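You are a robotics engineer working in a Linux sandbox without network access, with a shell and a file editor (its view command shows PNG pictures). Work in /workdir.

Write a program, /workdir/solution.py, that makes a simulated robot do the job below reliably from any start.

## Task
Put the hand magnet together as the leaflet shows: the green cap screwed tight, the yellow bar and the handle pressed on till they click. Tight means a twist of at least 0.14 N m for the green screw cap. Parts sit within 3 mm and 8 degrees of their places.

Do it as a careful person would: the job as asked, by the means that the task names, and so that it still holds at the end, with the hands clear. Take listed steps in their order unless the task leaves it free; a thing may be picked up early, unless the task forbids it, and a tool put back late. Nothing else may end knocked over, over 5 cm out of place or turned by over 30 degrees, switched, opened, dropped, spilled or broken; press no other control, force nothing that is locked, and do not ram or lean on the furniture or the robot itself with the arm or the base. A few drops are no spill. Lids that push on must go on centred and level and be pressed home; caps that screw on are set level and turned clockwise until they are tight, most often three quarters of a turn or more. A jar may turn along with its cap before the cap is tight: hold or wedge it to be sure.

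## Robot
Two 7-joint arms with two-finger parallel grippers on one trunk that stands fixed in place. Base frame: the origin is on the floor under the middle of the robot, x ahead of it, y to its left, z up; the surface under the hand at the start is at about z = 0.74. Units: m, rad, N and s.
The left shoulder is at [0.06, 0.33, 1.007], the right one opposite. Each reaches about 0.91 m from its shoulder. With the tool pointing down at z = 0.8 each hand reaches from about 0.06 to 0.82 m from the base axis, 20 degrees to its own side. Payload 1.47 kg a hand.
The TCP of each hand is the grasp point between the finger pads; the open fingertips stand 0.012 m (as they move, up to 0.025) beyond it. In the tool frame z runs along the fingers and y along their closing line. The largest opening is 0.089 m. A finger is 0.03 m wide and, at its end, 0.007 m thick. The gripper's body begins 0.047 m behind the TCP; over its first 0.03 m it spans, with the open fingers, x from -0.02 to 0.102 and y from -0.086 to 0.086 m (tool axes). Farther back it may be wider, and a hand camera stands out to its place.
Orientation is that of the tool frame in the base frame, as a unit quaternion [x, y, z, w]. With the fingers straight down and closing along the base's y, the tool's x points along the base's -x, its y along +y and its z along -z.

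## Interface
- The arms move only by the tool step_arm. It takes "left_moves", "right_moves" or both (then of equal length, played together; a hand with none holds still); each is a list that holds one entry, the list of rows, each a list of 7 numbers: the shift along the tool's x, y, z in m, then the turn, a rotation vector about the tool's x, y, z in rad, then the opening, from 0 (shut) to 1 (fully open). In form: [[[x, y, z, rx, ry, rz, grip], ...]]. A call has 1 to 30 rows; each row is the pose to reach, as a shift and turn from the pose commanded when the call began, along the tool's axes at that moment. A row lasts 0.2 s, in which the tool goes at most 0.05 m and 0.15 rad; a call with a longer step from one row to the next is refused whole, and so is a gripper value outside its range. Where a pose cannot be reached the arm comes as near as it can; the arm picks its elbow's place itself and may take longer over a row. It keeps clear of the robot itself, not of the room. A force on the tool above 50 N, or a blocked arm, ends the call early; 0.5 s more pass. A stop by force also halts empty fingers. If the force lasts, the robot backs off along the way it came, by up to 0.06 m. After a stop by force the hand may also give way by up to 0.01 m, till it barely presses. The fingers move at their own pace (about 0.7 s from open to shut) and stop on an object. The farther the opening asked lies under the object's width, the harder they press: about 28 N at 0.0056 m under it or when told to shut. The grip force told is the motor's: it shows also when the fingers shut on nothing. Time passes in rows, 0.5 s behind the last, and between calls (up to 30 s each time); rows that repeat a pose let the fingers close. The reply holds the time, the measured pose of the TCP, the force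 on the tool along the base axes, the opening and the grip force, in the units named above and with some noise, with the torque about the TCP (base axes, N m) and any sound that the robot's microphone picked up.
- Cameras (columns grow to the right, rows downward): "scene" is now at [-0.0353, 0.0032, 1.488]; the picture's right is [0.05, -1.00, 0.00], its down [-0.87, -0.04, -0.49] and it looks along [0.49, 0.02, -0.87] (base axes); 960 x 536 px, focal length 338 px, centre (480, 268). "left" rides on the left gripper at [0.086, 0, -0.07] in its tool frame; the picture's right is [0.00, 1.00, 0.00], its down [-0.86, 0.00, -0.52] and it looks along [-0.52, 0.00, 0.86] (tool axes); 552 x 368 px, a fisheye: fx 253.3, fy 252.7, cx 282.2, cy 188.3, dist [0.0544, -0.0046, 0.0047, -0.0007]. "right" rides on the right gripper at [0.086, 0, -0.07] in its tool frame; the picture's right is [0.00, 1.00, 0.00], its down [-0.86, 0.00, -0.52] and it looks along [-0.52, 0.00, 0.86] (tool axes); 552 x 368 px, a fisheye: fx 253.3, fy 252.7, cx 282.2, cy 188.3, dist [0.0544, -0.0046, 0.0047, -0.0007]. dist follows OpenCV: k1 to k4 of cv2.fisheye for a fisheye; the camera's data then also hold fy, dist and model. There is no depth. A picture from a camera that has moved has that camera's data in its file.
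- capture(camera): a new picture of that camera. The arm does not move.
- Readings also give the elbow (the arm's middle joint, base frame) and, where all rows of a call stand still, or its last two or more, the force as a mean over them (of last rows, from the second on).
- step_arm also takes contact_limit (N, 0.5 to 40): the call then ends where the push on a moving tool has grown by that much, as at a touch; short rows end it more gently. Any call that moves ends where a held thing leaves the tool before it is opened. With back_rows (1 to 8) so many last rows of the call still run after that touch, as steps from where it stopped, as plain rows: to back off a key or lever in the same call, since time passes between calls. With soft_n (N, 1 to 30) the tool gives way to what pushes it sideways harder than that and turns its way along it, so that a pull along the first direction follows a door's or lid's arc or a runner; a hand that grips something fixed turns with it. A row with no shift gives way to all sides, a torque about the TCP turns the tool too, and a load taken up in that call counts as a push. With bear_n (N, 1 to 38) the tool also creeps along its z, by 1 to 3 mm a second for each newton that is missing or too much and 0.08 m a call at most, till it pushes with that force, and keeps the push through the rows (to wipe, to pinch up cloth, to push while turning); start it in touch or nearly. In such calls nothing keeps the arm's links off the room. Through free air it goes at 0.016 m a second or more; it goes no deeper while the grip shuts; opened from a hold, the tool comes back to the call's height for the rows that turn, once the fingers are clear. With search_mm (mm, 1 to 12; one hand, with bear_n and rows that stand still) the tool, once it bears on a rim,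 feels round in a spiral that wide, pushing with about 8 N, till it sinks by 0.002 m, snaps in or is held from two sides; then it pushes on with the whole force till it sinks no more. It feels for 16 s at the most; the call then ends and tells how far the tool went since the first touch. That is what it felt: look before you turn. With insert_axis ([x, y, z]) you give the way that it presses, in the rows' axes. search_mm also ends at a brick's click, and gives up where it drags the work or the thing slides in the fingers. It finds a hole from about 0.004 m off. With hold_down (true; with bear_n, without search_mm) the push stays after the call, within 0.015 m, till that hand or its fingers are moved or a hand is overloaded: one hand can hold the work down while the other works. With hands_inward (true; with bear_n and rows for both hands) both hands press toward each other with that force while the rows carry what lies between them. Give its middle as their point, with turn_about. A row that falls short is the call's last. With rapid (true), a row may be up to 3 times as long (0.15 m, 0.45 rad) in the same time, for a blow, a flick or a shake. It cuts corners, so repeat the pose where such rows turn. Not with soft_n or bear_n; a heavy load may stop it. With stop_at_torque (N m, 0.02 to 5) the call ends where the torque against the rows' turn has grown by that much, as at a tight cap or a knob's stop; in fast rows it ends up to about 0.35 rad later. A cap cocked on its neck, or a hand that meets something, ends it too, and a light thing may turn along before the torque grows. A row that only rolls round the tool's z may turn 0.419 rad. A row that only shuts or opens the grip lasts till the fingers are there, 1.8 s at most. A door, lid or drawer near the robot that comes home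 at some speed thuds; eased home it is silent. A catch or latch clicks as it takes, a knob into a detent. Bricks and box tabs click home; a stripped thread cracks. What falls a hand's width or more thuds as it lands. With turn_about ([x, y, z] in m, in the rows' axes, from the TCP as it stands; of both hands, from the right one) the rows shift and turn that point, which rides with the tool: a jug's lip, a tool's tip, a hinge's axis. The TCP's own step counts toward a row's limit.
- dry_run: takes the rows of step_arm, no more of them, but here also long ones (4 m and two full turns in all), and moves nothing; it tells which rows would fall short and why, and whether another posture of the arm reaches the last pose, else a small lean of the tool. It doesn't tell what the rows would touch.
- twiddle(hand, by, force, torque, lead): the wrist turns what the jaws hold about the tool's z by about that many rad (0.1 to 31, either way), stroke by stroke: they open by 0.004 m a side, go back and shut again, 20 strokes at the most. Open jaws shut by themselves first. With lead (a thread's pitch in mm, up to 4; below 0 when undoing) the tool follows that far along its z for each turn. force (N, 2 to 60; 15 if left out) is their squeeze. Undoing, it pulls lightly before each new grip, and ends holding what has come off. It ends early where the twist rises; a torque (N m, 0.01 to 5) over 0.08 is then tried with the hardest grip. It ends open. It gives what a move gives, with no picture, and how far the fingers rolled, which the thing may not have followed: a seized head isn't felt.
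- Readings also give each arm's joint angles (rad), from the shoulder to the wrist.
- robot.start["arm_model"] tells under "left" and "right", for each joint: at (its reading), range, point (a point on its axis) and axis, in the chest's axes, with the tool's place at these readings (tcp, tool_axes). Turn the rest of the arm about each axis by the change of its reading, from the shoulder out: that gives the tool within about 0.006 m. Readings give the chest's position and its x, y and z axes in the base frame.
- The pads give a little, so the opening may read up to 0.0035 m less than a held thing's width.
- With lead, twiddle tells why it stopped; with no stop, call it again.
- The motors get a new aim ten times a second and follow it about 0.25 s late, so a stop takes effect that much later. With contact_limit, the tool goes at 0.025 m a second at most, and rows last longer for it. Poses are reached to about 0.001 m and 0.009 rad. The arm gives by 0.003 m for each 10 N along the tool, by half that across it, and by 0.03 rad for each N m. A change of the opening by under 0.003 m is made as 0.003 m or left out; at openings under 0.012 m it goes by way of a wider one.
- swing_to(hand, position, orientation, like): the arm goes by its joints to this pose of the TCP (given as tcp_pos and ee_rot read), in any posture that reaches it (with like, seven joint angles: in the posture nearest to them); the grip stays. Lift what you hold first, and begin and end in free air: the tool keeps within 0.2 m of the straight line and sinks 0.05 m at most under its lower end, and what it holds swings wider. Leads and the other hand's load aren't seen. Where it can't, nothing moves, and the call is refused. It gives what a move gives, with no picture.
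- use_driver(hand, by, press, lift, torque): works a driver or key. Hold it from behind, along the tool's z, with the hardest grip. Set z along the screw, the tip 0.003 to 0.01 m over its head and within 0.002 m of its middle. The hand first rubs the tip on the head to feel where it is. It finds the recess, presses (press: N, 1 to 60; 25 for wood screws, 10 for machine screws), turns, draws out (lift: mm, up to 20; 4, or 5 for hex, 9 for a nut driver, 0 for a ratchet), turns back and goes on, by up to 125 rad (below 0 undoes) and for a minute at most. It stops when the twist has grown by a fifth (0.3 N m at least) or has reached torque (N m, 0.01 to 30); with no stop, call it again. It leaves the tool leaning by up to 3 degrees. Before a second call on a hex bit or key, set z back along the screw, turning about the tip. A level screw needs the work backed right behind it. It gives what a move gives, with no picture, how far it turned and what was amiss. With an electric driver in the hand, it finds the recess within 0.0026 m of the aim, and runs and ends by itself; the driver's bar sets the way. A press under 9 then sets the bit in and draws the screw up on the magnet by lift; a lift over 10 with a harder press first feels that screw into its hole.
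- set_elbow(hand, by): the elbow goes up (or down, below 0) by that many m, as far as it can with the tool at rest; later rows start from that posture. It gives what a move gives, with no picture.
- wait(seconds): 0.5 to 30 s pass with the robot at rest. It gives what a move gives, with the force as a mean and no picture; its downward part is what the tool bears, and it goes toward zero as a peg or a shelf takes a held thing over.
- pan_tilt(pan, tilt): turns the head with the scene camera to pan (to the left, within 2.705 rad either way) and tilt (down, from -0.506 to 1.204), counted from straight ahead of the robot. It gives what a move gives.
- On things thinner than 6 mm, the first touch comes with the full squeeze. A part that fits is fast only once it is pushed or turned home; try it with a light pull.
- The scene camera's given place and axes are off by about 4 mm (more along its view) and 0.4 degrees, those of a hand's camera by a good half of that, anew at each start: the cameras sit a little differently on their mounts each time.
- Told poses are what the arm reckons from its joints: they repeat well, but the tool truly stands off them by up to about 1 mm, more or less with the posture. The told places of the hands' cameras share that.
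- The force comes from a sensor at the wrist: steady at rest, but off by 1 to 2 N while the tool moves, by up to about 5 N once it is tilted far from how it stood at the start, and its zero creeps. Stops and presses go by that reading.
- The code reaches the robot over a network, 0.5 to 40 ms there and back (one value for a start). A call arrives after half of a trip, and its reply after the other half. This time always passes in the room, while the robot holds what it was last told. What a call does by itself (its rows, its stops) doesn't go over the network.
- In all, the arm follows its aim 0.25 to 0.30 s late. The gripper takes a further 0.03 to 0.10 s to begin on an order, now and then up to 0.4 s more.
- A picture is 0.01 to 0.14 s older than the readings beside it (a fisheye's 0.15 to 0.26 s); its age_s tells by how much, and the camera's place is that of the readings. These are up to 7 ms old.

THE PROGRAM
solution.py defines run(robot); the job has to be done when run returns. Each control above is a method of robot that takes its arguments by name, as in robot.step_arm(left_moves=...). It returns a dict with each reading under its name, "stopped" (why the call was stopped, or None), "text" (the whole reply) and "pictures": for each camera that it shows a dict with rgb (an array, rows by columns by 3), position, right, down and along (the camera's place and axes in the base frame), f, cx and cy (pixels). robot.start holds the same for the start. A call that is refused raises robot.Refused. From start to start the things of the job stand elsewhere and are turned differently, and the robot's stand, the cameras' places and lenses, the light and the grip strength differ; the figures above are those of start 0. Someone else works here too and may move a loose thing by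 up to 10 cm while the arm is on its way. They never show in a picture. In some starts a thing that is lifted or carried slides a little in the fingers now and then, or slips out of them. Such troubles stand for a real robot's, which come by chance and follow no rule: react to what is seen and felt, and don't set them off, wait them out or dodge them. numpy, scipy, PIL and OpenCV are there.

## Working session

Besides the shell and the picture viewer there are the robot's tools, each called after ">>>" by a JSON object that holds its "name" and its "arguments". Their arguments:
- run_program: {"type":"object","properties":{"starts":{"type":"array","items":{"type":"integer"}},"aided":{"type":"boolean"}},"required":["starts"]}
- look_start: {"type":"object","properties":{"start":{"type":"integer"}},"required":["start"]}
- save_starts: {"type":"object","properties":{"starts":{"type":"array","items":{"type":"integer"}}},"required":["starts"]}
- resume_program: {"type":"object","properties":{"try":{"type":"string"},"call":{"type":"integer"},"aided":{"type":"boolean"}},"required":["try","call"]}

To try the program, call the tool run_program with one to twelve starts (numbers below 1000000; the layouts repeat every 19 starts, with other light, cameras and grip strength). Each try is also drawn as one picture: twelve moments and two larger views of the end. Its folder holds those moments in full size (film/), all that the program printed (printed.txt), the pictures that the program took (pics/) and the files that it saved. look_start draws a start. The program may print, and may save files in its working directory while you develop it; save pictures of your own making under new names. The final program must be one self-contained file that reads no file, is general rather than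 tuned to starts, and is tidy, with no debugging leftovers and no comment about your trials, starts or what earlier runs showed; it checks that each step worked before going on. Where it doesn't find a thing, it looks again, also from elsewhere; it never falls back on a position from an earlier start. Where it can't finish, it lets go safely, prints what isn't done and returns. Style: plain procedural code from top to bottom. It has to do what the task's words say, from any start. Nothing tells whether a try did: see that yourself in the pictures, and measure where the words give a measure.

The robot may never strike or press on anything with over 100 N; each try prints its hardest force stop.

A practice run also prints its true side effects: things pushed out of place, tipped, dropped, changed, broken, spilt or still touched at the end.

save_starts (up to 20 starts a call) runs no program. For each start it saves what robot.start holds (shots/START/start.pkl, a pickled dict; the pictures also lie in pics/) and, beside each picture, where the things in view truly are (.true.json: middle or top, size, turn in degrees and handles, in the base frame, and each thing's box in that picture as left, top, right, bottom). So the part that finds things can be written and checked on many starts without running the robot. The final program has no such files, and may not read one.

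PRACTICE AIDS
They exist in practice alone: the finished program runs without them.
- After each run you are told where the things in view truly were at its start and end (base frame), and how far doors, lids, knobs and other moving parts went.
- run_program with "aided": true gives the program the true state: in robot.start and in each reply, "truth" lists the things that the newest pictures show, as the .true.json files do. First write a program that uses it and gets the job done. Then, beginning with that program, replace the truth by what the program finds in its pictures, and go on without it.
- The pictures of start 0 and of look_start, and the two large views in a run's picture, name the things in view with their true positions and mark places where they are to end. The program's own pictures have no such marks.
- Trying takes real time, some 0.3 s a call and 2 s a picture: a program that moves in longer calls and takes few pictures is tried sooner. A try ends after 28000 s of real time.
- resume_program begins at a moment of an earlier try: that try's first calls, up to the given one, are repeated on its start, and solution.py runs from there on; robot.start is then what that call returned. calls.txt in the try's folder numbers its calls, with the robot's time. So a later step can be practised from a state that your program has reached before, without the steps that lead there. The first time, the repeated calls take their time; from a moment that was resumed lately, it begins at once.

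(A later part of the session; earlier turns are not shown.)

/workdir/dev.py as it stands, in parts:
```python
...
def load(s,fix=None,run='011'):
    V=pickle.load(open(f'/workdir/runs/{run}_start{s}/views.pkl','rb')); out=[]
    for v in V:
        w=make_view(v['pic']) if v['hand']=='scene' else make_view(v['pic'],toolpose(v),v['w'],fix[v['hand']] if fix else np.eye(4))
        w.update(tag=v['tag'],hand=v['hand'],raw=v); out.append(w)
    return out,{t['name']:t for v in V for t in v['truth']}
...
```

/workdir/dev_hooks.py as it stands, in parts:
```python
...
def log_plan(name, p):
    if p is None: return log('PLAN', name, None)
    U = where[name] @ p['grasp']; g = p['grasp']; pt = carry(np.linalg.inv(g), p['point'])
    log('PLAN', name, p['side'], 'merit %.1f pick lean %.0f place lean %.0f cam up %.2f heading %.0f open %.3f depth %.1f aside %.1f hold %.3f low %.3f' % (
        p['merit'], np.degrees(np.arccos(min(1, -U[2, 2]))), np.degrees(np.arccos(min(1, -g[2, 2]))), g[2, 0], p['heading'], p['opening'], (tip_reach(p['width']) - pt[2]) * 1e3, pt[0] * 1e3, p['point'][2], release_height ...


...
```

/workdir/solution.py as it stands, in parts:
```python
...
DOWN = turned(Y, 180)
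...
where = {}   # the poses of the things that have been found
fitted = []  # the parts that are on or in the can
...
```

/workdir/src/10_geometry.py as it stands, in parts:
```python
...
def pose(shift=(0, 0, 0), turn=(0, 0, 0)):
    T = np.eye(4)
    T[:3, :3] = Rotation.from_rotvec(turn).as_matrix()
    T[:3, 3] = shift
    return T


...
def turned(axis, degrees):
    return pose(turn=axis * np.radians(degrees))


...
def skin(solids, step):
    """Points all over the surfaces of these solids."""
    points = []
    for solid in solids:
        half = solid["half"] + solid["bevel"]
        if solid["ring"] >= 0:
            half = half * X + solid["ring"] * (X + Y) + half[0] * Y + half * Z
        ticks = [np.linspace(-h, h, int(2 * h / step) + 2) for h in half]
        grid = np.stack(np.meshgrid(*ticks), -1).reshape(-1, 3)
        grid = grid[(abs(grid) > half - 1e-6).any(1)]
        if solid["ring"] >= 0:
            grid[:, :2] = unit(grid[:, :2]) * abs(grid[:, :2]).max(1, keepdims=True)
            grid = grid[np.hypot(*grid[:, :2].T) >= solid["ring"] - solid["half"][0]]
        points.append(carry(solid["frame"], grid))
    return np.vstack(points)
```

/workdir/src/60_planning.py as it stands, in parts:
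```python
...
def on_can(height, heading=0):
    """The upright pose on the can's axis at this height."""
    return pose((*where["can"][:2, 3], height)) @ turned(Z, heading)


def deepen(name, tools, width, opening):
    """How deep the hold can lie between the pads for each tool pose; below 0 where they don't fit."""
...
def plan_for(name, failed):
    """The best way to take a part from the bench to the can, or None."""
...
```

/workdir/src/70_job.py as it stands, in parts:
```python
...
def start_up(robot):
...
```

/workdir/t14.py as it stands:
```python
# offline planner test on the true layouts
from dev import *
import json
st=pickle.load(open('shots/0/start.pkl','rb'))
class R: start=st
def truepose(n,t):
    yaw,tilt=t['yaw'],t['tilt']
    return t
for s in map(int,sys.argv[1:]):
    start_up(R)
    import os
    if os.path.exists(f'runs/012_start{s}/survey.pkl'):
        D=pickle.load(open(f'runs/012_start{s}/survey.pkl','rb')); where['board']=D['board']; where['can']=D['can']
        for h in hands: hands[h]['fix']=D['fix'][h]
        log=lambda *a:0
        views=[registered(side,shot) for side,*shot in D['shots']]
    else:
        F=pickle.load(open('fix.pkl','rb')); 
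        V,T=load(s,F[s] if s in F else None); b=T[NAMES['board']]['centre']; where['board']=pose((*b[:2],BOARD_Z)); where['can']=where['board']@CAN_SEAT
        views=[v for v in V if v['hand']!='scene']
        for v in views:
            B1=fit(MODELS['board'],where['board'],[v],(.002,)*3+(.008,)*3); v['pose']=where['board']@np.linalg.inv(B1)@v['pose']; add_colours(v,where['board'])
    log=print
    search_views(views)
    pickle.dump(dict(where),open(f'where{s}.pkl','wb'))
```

```bash
cd /workdir && export OMP_NUM_THREADS=1; sed -i "s/F\[s\] if s in F else None/F[s]/" t14.py && (python t14.py 0 1 2 3 4 13 > o1.txt 2>&1 & python t14.py 5 6 7 8 9 > o2.txt 2>&1; wait; cat o1.txt o2.txt)
cat > t15.py <<'E'
from dev import *
st=pickle.load(open('shots/0/start.pkl','rb'))
class R: start=st
for s in map(int,sys.argv[1:]):
    start_up(R); where.update(pickle.load(open(f'where{s}.pkl','rb'))); print('--',s)
    for n in ORDER:
        t0=time.process_time(); p=plan_for(n,[]); print('%.1fs'%(time.process_time()-t0),end=' '); log_plan(n,p)
        where[n]=on_can(HEIGHTS[n]['seat'],90); fitted.append(n)
E
(python t15.py 0 1 2 3 4 13 > o1.txt 2>&1 & python t15.py 5 6 7 8 9 > o2.txt 2>&1; wait; cat o1.txt o2.txt)
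```

```text
  view 0 left drift [-0.53 -0.19  0.06] [ 0.05 -0.17  0.09] board 0.69 n 422
  view 1 left drift [0.4  0.12 0.3 ] [-0.09  0.1  -0.05] board 0.67 n 587
  view 2 left drift [0.72 0.73 0.41] [-0.16  0.08  0.07] board 0.68 n 296
  view 3 left drift [-0.36  0.43  0.55] [-0.12 -0.08 -0.03] board 0.78 n 508
  view 4 right drift [-1.12 -0.22 -0.2 ] [ 0.13 -0.09 -0.3 ] board 0.78 n 692
  view 5 right drift [-0.86  0.06  0.09] [-0.03 -0.08 -0.23] board 0.69 n 282
  view 6 right drift [-0.51  0.16  0.05] [ 0.08  0.06 -0.25] board 0.72 n 472
  view 7 right drift [-0.9   0.18 -0.  ] [-0.03 -0.06 -0.23] board 0.72 n 302
search 0.82 cap [ 466.1 -110.4  756.7] tilt 0.0 yaw -160.0 
search 0.68 handle [ 381.1 -212.3  764.1] tilt 97.3 yaw -138.9 
search 0.85 rod [380.  -58.2 800.2] tilt 0.0 yaw -108.0 
search 0.60 bar [ 311.6 -110.6  756.7] tilt 90.0 yaw -170.6 
search 0.81 magnet [270.2 191.5 747.3] tilt 0.0 yaw -89.4 
search 0.81 buffer [342.6 322.8 753.9] tilt 0.0 yaw 166.0 
search 0.59 spring [396.4 210.5 766.2] tilt 0.0 yaw -41.6 
search 0.77 cap [335.9  24.2 756.5] tilt 16.3 yaw -89.2 
search 0.73 handle [501.4 -76.1 768.8] tilt 102.4 yaw -170.7 
search 0.72 rod [251.9 192.6 745.5] tilt 104.6 yaw -89.8 
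search 0.51 bar [ 361.4 -126.6  756. ] tilt 90.0 yaw -109.9 
search 0.83 magnet [409.8 320.8 754.3] tilt 0.0 yaw 132.2 
search 0.91 buffer [506.1 303.8 752.3] tilt 0.0 yaw -104.4 
search 0.79 spring [477.  186.3 764.7] tilt 0.0 yaw -1.6 
search 0.82 cap [ 463.  -125.7  756.5] tilt 0.0 yaw -55.6 
search 0.73 handle [365.8 -50.  769.1] tilt 102.3 yaw 106.4 
search 0.88 rod [374.8 146.9 800.9] tilt 0.0 yaw -58.3 
search 0.68 bar [311.3 213.3 757.3] tilt 90.0 yaw 59.5 
search 0.86 magnet [401.1 319.6 754.3] tilt 0.0 yaw 110.3 
search 0.78 buffer [250.1  41.  744.7] tilt 0.0 yaw -103.6 
search 0.76 spring [456.1  23.8 765.1] tilt 0.0 yaw -107.6 
search 0.80 cap [331.8   5.9 757.2] tilt 0.0 yaw 103.4 
search 0.36 handle [ 447.9 -211.4  768.6] tilt 101.8 yaw 7.5 
search 0.64 rod [368.6 400.3 752.8] tilt 97.5 yaw -177.7 
search 0.71 bar [273.6 -89.7 749.2] tilt 90.0 yaw 102.2 
search 0.85 magnet [467.5 277.2 754.2] tilt 0.0 yaw 174.5 
search 0.80 buffer [369.9  99.5 753.7] tilt 0.0 yaw 12.9 
search 0.70 spring [467.1 -32.1 764.8] tilt 0.0 yaw -61.6 
  view 8 left drift [ 0.09 -0.12 -1.58] [-0.22 -0.01  0.03] board 0.51 n 457
  view 9 left drift [ 0.23 -0.42  0.16] [0.18 0.15 0.05] board 0.57 n 574
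  view 10 left drift [-0.31 -1.42  0.25] [ 0.17 -0.04 -0.1 ] board 0.53 n 288
  view 11 left drift [ 0.6   0.46 -0.66] [ 0.05  0.18 -0.09] board 0.54 n 516
  view 12 right drift [-1.32  0.02 -0.12] [ 0.02 -0.07 -0.33] board 0.69 n 630
  view 13 right drift [-1.28  0.15  0.28] [ 0.06 -0.09 -0.31] board 0.63 n 236
  view 14 right drift [-1.03  0.46  0.3 ] [-0.04  0.03 -0.39] board 0.71 n 560
  view 15 right drift [-1.3  -0.11 -0.47] [ 0.13 -0.05 -0.4 ] board 0.66 n 400
search 0.76 cap [ 568.  -176.   756.9] tilt 0.0 yaw -107.4 
search 0.58 handle [489.2 140.3 771.4] tilt 101.2 yaw 89.1 
search 0.82 rod [463.5 -88.5 801.7] tilt 0.0 yaw -44.3 
search 0.63 bar [ 373.3 -126.   747.9] tilt 90.0 yaw 87.5 
search 0.83 magnet [385.9  29.9 754.2] tilt 26.9 yaw -91.2 
search 0.69 buffer [357.5 214.3 745.4] tilt 0.0 yaw -154.6 
search 0.68 spring [518.6 -58.8 765.9] tilt 0.0 yaw 165.1 
  view 16 left drift [-0.57 -1.03 -1.  ] [ 0.14 -0.27  0.09] board 0.71 n 431
  view 17 left drift [ 0.39 -0.2   0.13] [ 0.04  0.14 -0.01] board 0.73 n 556
  view 18 left drift [0.68 0.85 0.05] [-0.15  0.08  0.12] board 0.73 n 287
  view 19 left drift [-0.07  0.26  0.52] [-0.03  0.08 -0.  ] board 0.77 n 535
  view 20 right drift [ 0.75 -0.82  0.48] [ 0.04 -0.12 -0.13] board 0.77 n 642
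  view 21 right drift [ 1.25 -0.69 -0.13] [ 0.04 -0.11 -0.03] board 0.76 n 238
  view 22 right drift [ 1.45 -0.85 -0.07] [ 0.1   0.05 -0.06] board 0.72 n 562
  view 23 right drift [0.4  0.02 0.01] [-0.16 -0.3  -0.08] board 0.71 n 411
search 0.79 cap [ 572.2 -199.7  756.7] tilt 0.0 yaw -134.5 
search 0.59 handle [579.1 -53.2 773.9] tilt 97.5 yaw 147.6 
search 0.72 rod [441.8 183.8 801.5] tilt 0.0 yaw -139.2 
search 0.57 bar [ 420.3 -116.2  757. ] tilt 90.0 yaw -118.3 
search 0.83 magnet [461.3 280.2 755.3] tilt 0.0 yaw -170.5 
search 0.91 buffer [469.8 -78.9 753.1] tilt 0.0 yaw -31.8 
search 0.61 spring [410.3 260.9 763.2] tilt 0.0 yaw 47.5 
search 0.76 cap [285.6  59.  756.6] tilt 16.3 yaw -91.5 
search 0.72 handle [ 437.8 -141.   772.2] tilt 99.7 yaw -96.6 
search 0.82 rod [421.7 104.7 801.6] tilt 0.0 yaw 68.4 
search 0.71 bar [262.1 -41.6 747.9] tilt 90.0 yaw 23.6 
search 0.89 magnet [419.1 299.1 754.4] tilt 0.0 yaw -173.6 
search 0.79 buffer [247.9 180.4 744.7] tilt 0.0 yaw 33.2 
search 0.58 spring [ 267.4 -121.4  747.6] tilt 90.0 yaw 90.0 
search 0.86 cap [ 547.1 -294.7  756.2] tilt 0.0 yaw -100.2 
search 0.61 handle [ 436.9 -313.2  765.1] tilt 106.7 yaw 4.2 
search 0.90 rod [ 474.  -224.9  800.8] tilt 0.0 yaw -23.1 
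search 0.75 bar [454.1 -93.9 757.4] tilt 90.0 yaw 100.4 
search 0.89 magnet [425.   37.8 755.1] tilt 0.0 yaw -147.3 
search 0.87 buffer [506.9  26.8 753.5] tilt 0.0 yaw 55.3 
search 0.67 spring [533.8  79.9 764.9] tilt 0.0 yaw 138.2 
search 0.75 cap [ 520.  -140.2  757.4] tilt 0.0 yaw -135.3 
search 0.66 handle [ 433.3 -127.2  769.6] tilt 103.3 yaw 123.1 
search 0.70 rod [376.9   6.3 801.5] tilt 0.0 yaw -53.6 
search 0.60 bar [ 315.9 -142.3  749.1] tilt 90.0 yaw -171.1 
search 0.81 magnet [375.   96.1 755.7] tilt 0.0 yaw -109.8 
search 0.84 buffer [408.6 -53.7 753.1] tilt 0.0 yaw 125.2 
search 0.68 spring [367.4 186.  768.8] tilt 0.0 yaw -1.4 
search 0.80 cap [ 491.8 -109.9  757.8] tilt 0.0 yaw 176.2 
search 0.60 handle [ 413.7 -281.1  767.7] tilt 104.3 yaw 50.5 
search 0.81 rod [353.2 -16.2 801.6] tilt 0.0 yaw 36.6 
search 0.63 bar [477.7  45.6 758.1] tilt 90.0 yaw 8.0 
search 0.86 magnet [392.1 139.9 755.1] tilt 0.0 yaw -153.0 
search 0.82 buffer [ 336.5 -205.8  752.6] tilt 36.2 yaw -90.3 
search 0.71 spring [393.2 209.6 765.5] tilt 0.0 yaw -129.1 
search 0.74 cap [ 621.  -103.   756.9] tilt 0.0 yaw -134.2 
search 0.60 handle [ 440.5 -160.9  765.1] tilt 108.2 yaw -33.5 
search 0.63 rod [531.9 441.9 752.1] tilt 97.3 yaw 179.5 
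search 0.73 bar [471.9 -56.5 757.9] tilt 90.0 yaw 93.9 
search 0.80 magnet [475.6  18.9 754.8] tilt 0.0 yaw -153.4 
search 0.88 buffer [599.  137.6 753.1] tilt 0.0 yaw 100.9 
search 0.57 spring [386.  -31.1 757. ] tilt 0.0 yaw -50.5 
-- 0
1.9s PLAN rod left merit 15.7 pick lean 0 place lean 0 cam up -0.00 heading 270 open 0.024 depth 12.0 aside -0.0 hold 0.094 low 0.752 [ 0.8   0.18  0.08  2.02 -0.02  0.94  0.06] [ 0.56 -0.03  0.02  2.14  0.    1.03  0.06]
Traceback (most recent call last):
  File "/workdir/t15.py", line 7, in <module>
    t0=time.process_time(); p=plan_for(n,[]); print('%.1fs'%(time.process_time()-t0),end=' '); log_plan(n,p)
                              ~~~~~~~~^^^^^^
  File "<string>", line 930, in plan_for
  File "<string>", line 886, in room_and_ease
ValueError: setting an array element with a sequence. The requested array has an inhomogeneous shape after 1 dimensions. The detected shape was (50,) + inhomogeneous part.
-- 5
1.9s PLAN rod left merit 15.7 pick lean 0 place lean 0 cam up -0.00 heading 420 open 0.024 depth 12.0 aside -0.0 hold 0.094 low 0.752 [ 0.54 -0.06  0.01  2.31  0.    0.89 -0.08] [ 0.63  0.07  0.04  2.03 -0.    1.04 -0.11]
1.4s PLAN magnet left merit 13.4 pick lean 0 place lean 0 cam up -0.00 heading 150 open 0.054 depth 3.7 aside 0.0 hold 0.006 low 0.812 [ 0.18 -0.09 -0.09  2.63 -0.02  0.61 -0.05] [ 0.63  0.1   0.04  2.07 -0.    0.97 -0.11]
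1.0s PLAN buffer right merit 13.6 pick lean 0 place lean 0 cam up -0.00 heading 360 open 0.044 depth 3.8 aside -0.0 hold 0.005 low 0.814 [ 1.09  0.45  0.14  1.92 -0.09  0.77 -0.09] [ 0.71  0.23  0.05  1.92 -0.02  0.99 -0.02]
1.5s PLAN spring right merit 12.0 pick lean 15 place lean 75 cam up 0.97 heading 180 open 0.031 depth 4.7 aside 9.0 hold 0.024 low 0.815 [ 0.63 -0.11  0.03  2.64  0.22  0.83  0.49] [ 0.33  0.24  0.    2.37  1.72  1.18 -2.6 ]
1.5s PLAN cap left merit 15.6 pick lean 1 place lean 15 cam up -0.26 heading 240 open 0.069 depth 7.3 aside 0.0 hold 0.009 low 0.805 [ 0.8  -0.12  0.09  2.67 -0.01  0.58  0.87] [0.62 0.31 0.03 1.75 0.02 1.34 0.12]
0.0s PLAN bar None
1.5s PLAN handle left merit 13.2 pick lean 10 place lean 90 cam up 0.00 heading 405 open 0.033 depth 6.6 aside 0.0 hold 0.105 low 0.801 [ 0.96  0.46  0.07  1.86 -0.29  0.79 -0.42] [ 0.42 -0.22 -0.06  2.79  2.37  1.12 -1.19]
-- 6
1.9s PLAN rod right merit 15.7 pick lean 0 place lean 0 cam up -0.00 heading 360 open 0.024 depth 12.0 aside 0.0 hold 0.094 low 0.752 [ 0.31 -0.06 -0.06  2.31 -0.    0.89  0.13] [ 0.5   0.27 -0.    1.77  0.    1.1  -0.03]
1.6s PLAN magnet right merit 13.7 pick lean 0 place lean 0 cam up -0.00 heading 195 open 0.054 depth 4.4 aside -0.0 hold 0.006 low 0.812 [ 0.73  0.36  0.06  2.03 -0.03  0.75 -0.02] [ 0.5   0.3  -0.    1.81  0.    1.03 -0.03]
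1.6s PLAN buffer right merit 13.2 pick lean 0 place lean 0 cam up -0.00 heading 405 open 0.044 depth 2.9 aside 0.0 hold 0.005 low 0.812 [ 0.65  0.51  0.03  1.79 -0.02  0.84 -0.02] [ 0.5   0.3  -0.    1.82  0.    1.02 -0.03]
1.7s PLAN spring left merit 15.0 pick lean 0 place lean 0 cam up -0.00 heading 120 open 0.031 depth 12.0 aside -0.0 hold 0.024 low 0.804 [ 0.49  0.39 -0.    1.95  0.    0.81  0.02] [ 0.67  0.58  0.03  1.41 -0.02  1.16 -0.08]
1.1s PLAN cap right merit 15.5 pick lean 0 place lean 0 cam up -0.00 heading 315 open 0.069 depth 6.8 aside 0.0 hold 0.009 low 0.805 [ 0.16  0.28 -0.09  2.16  0.04  0.71  0.48] [ 0.5   0.29 -0.    1.81  0.    1.04 -0.03]
1.2s PLAN bar right merit 10.3 pick lean 0 place lean 90 cam up -1.00 heading 90 open 0.057 depth 6.5 aside 9.0 hold 0.015 low 0.846 [ 0.52  0.23  0.01  2.22 -0.    0.69 -2.79] [ 0.82  0.28  0.02  2.51 -2.27  1.34 -0.27]
0.9s PLAN handle right merit 12.6 pick lean 17 place lean 90 cam up 0.00 heading 420 open 0.033 depth 2.6 aside 0.0 hold 0.105 low 0.801 [-0.08  0.01 -0.17  2.53  0.49  0.69 -0.73] [ 0.99  0.33  0.02  2.14 -1.6   1.55  0.9 ]
-- 7
1.7s PLAN rod right merit 15.7 pick lean 0 place lean 0 cam up -0.00 heading 285 open 0.024 depth 12.0 aside -0.0 hold 0.094 low 0.752 [ 0.74  0.05  0.07  2.18 -0.    0.91 -0.08] [ 0.6   0.22  0.03  1.84 -0.01  1.09  0.11]
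Traceback (most recent call last):
  File "/workdir/t15.py", line 7, in <module>
    t0=time.process_time(); p=plan_for(n,[]); print('%.1fs'%(time.process_time()-t0),end=' '); log_plan(n,p)
                              ~~~~~~~~^^^^^^
  File "<string>", line 930, in plan_for
  File "<string>", line 886, in room_and_ease
ValueError: setting an array element with a sequence. The requested array has an inhomogeneous shape after 1 dimensions. The detected shape was (50,) + inhomogeneous part.
```

```bash
cd /workdir && export OMP_NUM_THREADS=1; sed -i 's/int(2 \* h \/ step) + 2/int(2 * h \/ step + 1e-6) + 2/' src/10_geometry.py && (python t15.py 0 1 2 3 4 13 > o1.txt 2>&1 & python t15.py 5 7 8 9 > o2.txt 2>&1; wait; cat o1.txt o2.txt | grep -v "pick lean 0 place lean 0 " | cut -c1-230)
```

```text
-- 0
1.2s PLAN bar left merit 13.0 pick lean 15 place lean 75 cam up 0.97 heading 150 open 0.057 depth 4.1 aside 9.0 hold 0.015 low 0.846 [0.89 0.2  0.14 2.36 0.2  0.35 2.58] [ 1.11  0.59 -0.    1.83 -0.96  1.73  2.55]
1.4s PLAN handle left merit 11.7 pick lean 3 place lean 100 cam up 0.00 heading 390 open 0.033 depth 6.3 aside 9.0 hold 0.105 low 0.801 [ 0.96  0.58  0.09  1.66 -0.05  0.95 -1.36] [ 0.25 -0.12 -0.12  2.88  2.23  1.5  -1.28]
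-- 1
6.5s PLAN rod None
1.5s PLAN cap left merit 15.6 pick lean 1 place lean 15 cam up -0.26 heading 210 open 0.069 depth 7.2 aside -0.0 hold 0.009 low 0.805 [ 0.77  0.05  0.08  2.46 -0.04  0.61  0.89] [ 0.58  0.33  0.01  1.73 -0.12  1.32 -0.42]
1.1s PLAN bar left merit 12.7 pick lean 0 place lean 90 cam up 1.00 heading 360 open 0.057 depth 5.1 aside -0.0 hold 0.015 low 0.846 [ 0.9   0.43  0.1   1.92 -0.06  0.79 -2.46] [-0.04  0.48  0.    2.22  1.53  1.59 -2.7 ]
1.4s PLAN handle right merit 12.3 pick lean 2 place lean 100 cam up 0.00 heading 120 open 0.033 depth 6.9 aside -9.0 hold 0.105 low 0.801 [ 0.61  0.37  0.02  2.   -0.06  0.79 -2.63] [ 0.9   0.19  0.04  2.48 -2.72  1.31  1.37]
-- 2
1.7s PLAN spring left merit 14.4 pick lean 15 place lean 15 cam up -0.26 heading 315 open 0.031 depth 12.0 aside -9.0 hold 0.024 low 0.808 [ 0.74  0.45  0.03  1.85 -0.24  1.04 -0.7 ] [0.56 0.25 0.02 1.86 0.01 1.29 0.05]
1.2s PLAN bar left merit 13.4 pick lean 15 place lean 75 cam up 0.97 heading 150 open 0.057 depth 4.7 aside 9.0 hold 0.015 low 0.846 [ 0.46 -0.14 -0.01  2.63 -0.03  0.91 -0.06] [ 1.11  0.59 -0.    1.83 -0.96  1.73  2.54]
1.4s PLAN handle left merit 11.9 pick lean 2 place lean 100 cam up 0.00 heading 405 open 0.033 depth 7.4 aside -0.0 hold 0.105 low 0.801 [0.73 0.34 0.06 2.05 0.02 0.77 2.63] [ 0.48 -0.22 -0.13  2.97  2.7   1.38 -1.43]
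-- 3
1.0s PLAN rod left merit 11.2 pick lean 37 place lean 60 cam up -0.87 heading 135 open 0.024 depth 6.2 aside -9.0 hold 0.070 low 0.767 [-0.43  0.14 -0.25  2.43  0.62  1.1  -2.66] [ 1.07  0.37  0.06  1.97 -0.99  1.44 -0.75]
0.0s PLAN bar None
Traceback (most recent call last):
  File "/workdir/t15.py", line 7, in <module>
    t0=time.process_time(); p=plan_for(n,[]); print('%.1fs'%(time.process_time()-t0),end=' '); log_plan(n,p)
                              ~~~~~~~~^^^^^^
  File "<string>", line 922, in plan_for
  File "<string>", line 852, in grasps
KeyError: 'handle'
-- 5
1.5s PLAN spring right merit 12.0 pick lean 15 place lean 75 cam up 0.97 heading 180 open 0.031 depth 4.7 aside 9.0 hold 0.024 low 0.815 [ 0.63 -0.11  0.03  2.64  0.22  0.83  0.49] [ 0.33  0.24  0.    2.37  1.72  1.18 -2.6 ]
1.5s PLAN cap left merit 15.6 pick lean 1 place lean 15 cam up -0.26 heading 240 open 0.069 depth 7.3 aside 0.0 hold 0.009 low 0.805 [ 0.8  -0.12  0.09  2.67 -0.01  0.58  0.87] [0.62 0.31 0.03 1.75 0.02 1.34 0.12]
0.0s PLAN bar None
1.5s PLAN handle left merit 13.2 pick lean 10 place lean 90 cam up 0.00 heading 405 open 0.033 depth 6.6 aside 0.0 hold 0.105 low 0.801 [ 0.96  0.46  0.07  1.86 -0.29  0.79 -0.42] [ 0.42 -0.22 -0.06  2.79  2.37  1.12 -1.19]
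-- 7
0.0s PLAN bar None
1.5s PLAN handle left merit 11.5 pick lean 4 place lean 100 cam up -0.00 heading 390 open 0.033 depth 5.6 aside -9.0 hold 0.105 low 0.801 [ 0.75  0.66  0.05  1.52  0.02  1.02 -0.21] [0.43 0.1  0.01 2.6  2.53 1.39 1.82]
-- 8
1.5s PLAN buffer left merit 12.9 pick lean 21 place lean 15 cam up -0.26 heading 315 open 0.044 depth 3.4 aside -0.0 hold 0.005 low 0.817 [ 1.16  0.53  0.08  1.83 -0.59  0.74  1.64] [0.54 0.37 0.04 1.73 0.27 1.11 1.24]
1.2s PLAN bar left merit 12.4 pick lean 0 place lean 90 cam up 1.00 heading 360 open 0.057 depth 7.2 aside -0.0 hold 0.015 low 0.846 [ 0.58  0.33  0.02  2.07 -0.01  0.74 -0.82] [ 0.16  0.5   0.06  2.19  1.75  1.45 -2.7 ]
1.0s PLAN handle right merit 13.1 pick lean 14 place lean 90 cam up -0.00 heading 195 open 0.033 depth 6.4 aside -0.0 hold 0.105 low 0.801 [ 0.08  0.18 -0.11  2.27  0.18  0.92  2.04] [ 0.14  0.24 -0.02  2.26  1.67  1.51 -0.93]
-- 9
1.0s PLAN rod left merit 11.0 pick lean 52 place lean 45 cam up -0.71 heading 150 open 0.024 depth 5.0 aside -9.0 hold 0.070 low 0.767 [-0.6   0.78 -0.08  1.55  0.72  1.52 -2.56] [ 0.79  0.56 -0.05  1.56 -0.76  1.32 -1.04]
1.2s PLAN bar right merit 13.7 pick lean 0 place lean 90 cam up 1.00 heading 435 open 0.057 depth 7.0 aside -9.0 hold 0.015 low 0.846 [ 0.56  0.32  0.02  2.08 -0.01  0.74  0.51] [ 1.1   0.74 -0.09  1.74 -1.75  1.35  2.51]
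1.4s PLAN handle right merit 13.5 pick lean 8 place lean 100 cam up 0.00 heading 90 open 0.033 depth 5.9 aside 9.0 hold 0.105 low 0.801 [ 0.38 -0.11 -0.04  2.71  0.2   0.43  0.75] [ 0.99  0.48 -0.04  2.03 -2.17  1.37  1.07]
```

```bash
cd /workdir && export OMP_NUM_THREADS=1; cat > t16.py <<'E'
from dev import *
st=pickle.load(open('shots/0/start.pkl','rb'))
class R: start=st
for s in (3,4,5,7):
    start_up(R); where.update(pickle.load(open(f'where{s}.pkl','rb'))); print('--',s)
    T=where['bar']; print(T[:3,3]-where['board'][:3,3],T[:3,:3])
    hold,width,heads=HOLDS['bar'][0]
    for spare in (.008,.005):
      for aside in (0,.006,.009,.012,.014):
        out=[]
        leans=range(-135,136,15)
        tools=np.array([T@hold@turned(Z,90)@turned(Y,l)@DOWN for l in leans]); k=tools[:,2,2]<-.5
        d=np.maximum(*[deepen('bar',tools[k]@pose(X*aside*sg),width,width+spare) for sg in (1,-1)])
        print(spare,aside,dict(zip(np.array(leans)[k].tolist(),(d*1e3).round(1).clip(-9).tolist())))
E
python t16.py
```

```text
-- 3
[-0.15 -0.12  0.  ] [[-0.21  0.    0.98]
 [ 0.98 -0.    0.21]
 [ 0.    1.   -0.  ]]
0.008 0 {45: -9.0, 60: -9.0, 75: -6.0, 90: -1.7, 105: 0.1, 120: 0.1, 135: -4.6}
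0.008 0.006 {45: -9.0, 60: -7.7, 75: -4.4, 90: -1.7, 105: 0.6, 120: 2.9, 135: 1.4}
0.008 0.009 {45: -9.0, 60: -9.0, 75: -8.4, 90: -1.7, 105: 0.2, 120: 2.0, 135: 4.4}
0.008 0.012 {45: -9.0, 60: 6.8, 75: 7.3, 90: 8.0, 105: 0.8, 120: 1.9, 135: 2.9}
0.008 0.014 {45: 9.4, 60: 8.1, 75: 7.8, 90: 8.0, 105: 0.3, 120: 2.2, 135: 4.6}
0.005 0 {45: -9.0, 60: -9.0, 75: -6.0, 90: -1.7, 105: 0.1, 120: 0.1, 135: -4.6}
0.005 0.006 {45: -9.0, 60: -7.7, 75: -4.4, 90: -1.7, 105: 0.5, 120: 2.9, 135: 1.4}
0.005 0.009 {45: -9.0, 60: -9.0, 75: -8.4, 90: -1.7, 105: 0.2, 120: 2.0, 135: 4.4}
0.005 0.012 {45: -9.0, 60: 6.8, 75: 7.3, 90: 8.0, 105: 0.8, 120: 1.9, 135: 2.9}
0.005 0.014 {45: 9.4, 60: 8.1, 75: 7.8, 90: 8.0, 105: 0.3, 120: 2.2, 135: 4.7}
-- 4
[-0.15 -0.16 -0.  ] [[ 0.04  0.    1.  ]
 [ 1.    0.   -0.04]
 [-0.    1.   -0.  ]]
0.008 0 {45: -9.0, 60: -9.0, 75: -7.4, 90: -3.0, 105: -0.1, 120: -1.5, 135: -6.6}
0.008 0.006 {45: -9.0, 60: -9.0, 75: -9.0, 90: -3.0, 105: 0.3, 120: 1.9, 135: -0.6}
0.008 0.009 {45: -9.0, 60: 3.7, 75: 5.0, 90: 6.7, 105: 0.2, 120: 3.0, 135: 2.4}
0.008 0.012 {45: 5.4, 60: 5.4, 75: 5.8, 90: 6.7, 105: 0.4, 120: 2.6, 135: 5.4}
0.008 0.014 {45: 7.4, 60: 6.5, 75: 6.4, 90: 6.7, 105: -0.0, 120: 3.3, 135: 6.2}
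0.005 0 {45: -9.0, 60: -9.0, 75: -7.4, 90: -3.0, 105: -0.1, 120: -1.5, 135: -6.6}
0.005 0.006 {45: -9.0, 60: -9.0, 75: -9.0, 90: -3.0, 105: 0.3, 120: 1.9, 135: -0.6}
0.005 0.009 {45: -9.0, 60: 3.7, 75: 5.0, 90: 6.7, 105: 0.2, 120: 3.0, 135: 2.4}
0.005 0.012 {45: 5.4, 60: 5.4, 75: 5.8, 90: 6.7, 105: 0.4, 120: 2.6, 135: 5.4}
0.005 0.014 {45: 7.4, 60: 6.5, 75: 6.4, 90: 6.7, 105: -0.0, 120: 3.3, 135: 6.2}
-- 5
[-0.15 -0.06 -0.  ] [[ 0.92  0.    0.4 ]
 [ 0.4  -0.   -0.92]
 [-0.    1.   -0.  ]]
0.008 0 {45: -9.0, 60: -9.0, 75: -7.4, 90: -3.0, 105: -3.7, 120: -4.5, 135: -6.5}
0.008 0.006 {45: -9.0, 60: -9.0, 75: -5.8, 90: -3.0, 105: -3.2, 120: -4.9, 135: -5.8}
0.008 0.009 {45: -9.0, 60: -7.5, 75: -5.0, 90: -3.0, 105: -3.6, 120: -4.3, 135: -5.7}
0.008 0.012 {45: -8.2, 60: -5.7, 75: -4.2, 90: -3.0, 105: -3.3, 120: -8.4, 135: -9.0}
0.008 0.014 {45: -6.2, 60: -9.0, 75: -3.6, 90: -2.9, 105: -2.7, 120: -3.7, 135: -5.3}
0.005 0 {45: -9.0, 60: -9.0, 75: -7.4, 90: -3.0, 105: -3.1, 120: -4.0, 135: -6.5}
0.005 0.006 {45: -9.0, 60: -9.0, 75: -5.8, 90: -3.0, 105: -2.8, 120: -3.4, 135: -4.3}
0.005 0.009 {45: -9.0, 60: -7.5, 75: -5.0, 90: -3.0, 105: -3.1, 120: -6.7, 135: -4.1}
0.005 0.012 {45: -8.2, 60: -9.0, 75: -9.0, 90: -3.0, 105: -2.7, 120: -3.0, 135: -3.2}
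0.005 0.014 {45: -6.2, 60: -9.0, 75: -9.0, 90: -3.0, 105: -3.1, 120: -9.0, 135: -9.0}
-- 7
[-0.14 -0.13  0.  ] [[-0.99  0.   -0.15]
 [-0.15  0.    0.99]
 [ 0.    1.   -0.  ]]
0.008 0 {45: -9.0, 60: -9.0, 75: -5.7, 90: -1.8, 105: -6.2, 120: -9.0, 135: -9.0}
0.008 0.006 {45: -9.0, 60: -7.9, 75: -4.6, 90: -1.8, 105: -4.6, 120: -7.9, 135: -9.0}
0.008 0.009 {45: -9.0, 60: -6.2, 75: -3.8, 90: -1.8, 105: -3.8, 120: -6.2, 135: -9.0}
0.008 0.012 {45: -6.6, 60: -4.4, 75: -3.0, 90: -1.8, 105: -3.0, 120: -4.4, 135: -6.6}
0.008 0.014 {45: -4.6, 60: -3.3, 75: -2.4, 90: -1.8, 105: -2.4, 120: -3.3, 135: -4.6}
0.005 0 {45: -9.0, 60: -9.0, 75: -5.8, 90: -1.8, 105: -6.2, 120: -9.0, 135: -9.0}
0.005 0.006 {45: -9.0, 60: -7.9, 75: -4.6, 90: -1.8, 105: -4.6, 120: -7.9, 135: -9.0}
0.005 0.009 {45: -9.0, 60: -6.2, 75: -3.8, 90: -1.8, 105: -3.8, 120: -6.2, 135: -9.0}
0.005 0.012 {45: -6.6, 60: -4.4, 75: -3.0, 90: -1.8, 105: -3.0, 120: -4.4, 135: -6.6}
0.005 0.014 {45: -4.6, 60: -3.3, 75: -2.4, 90: -1.8, 105: -2.4, 120: -3.3, 135: -4.6}
```

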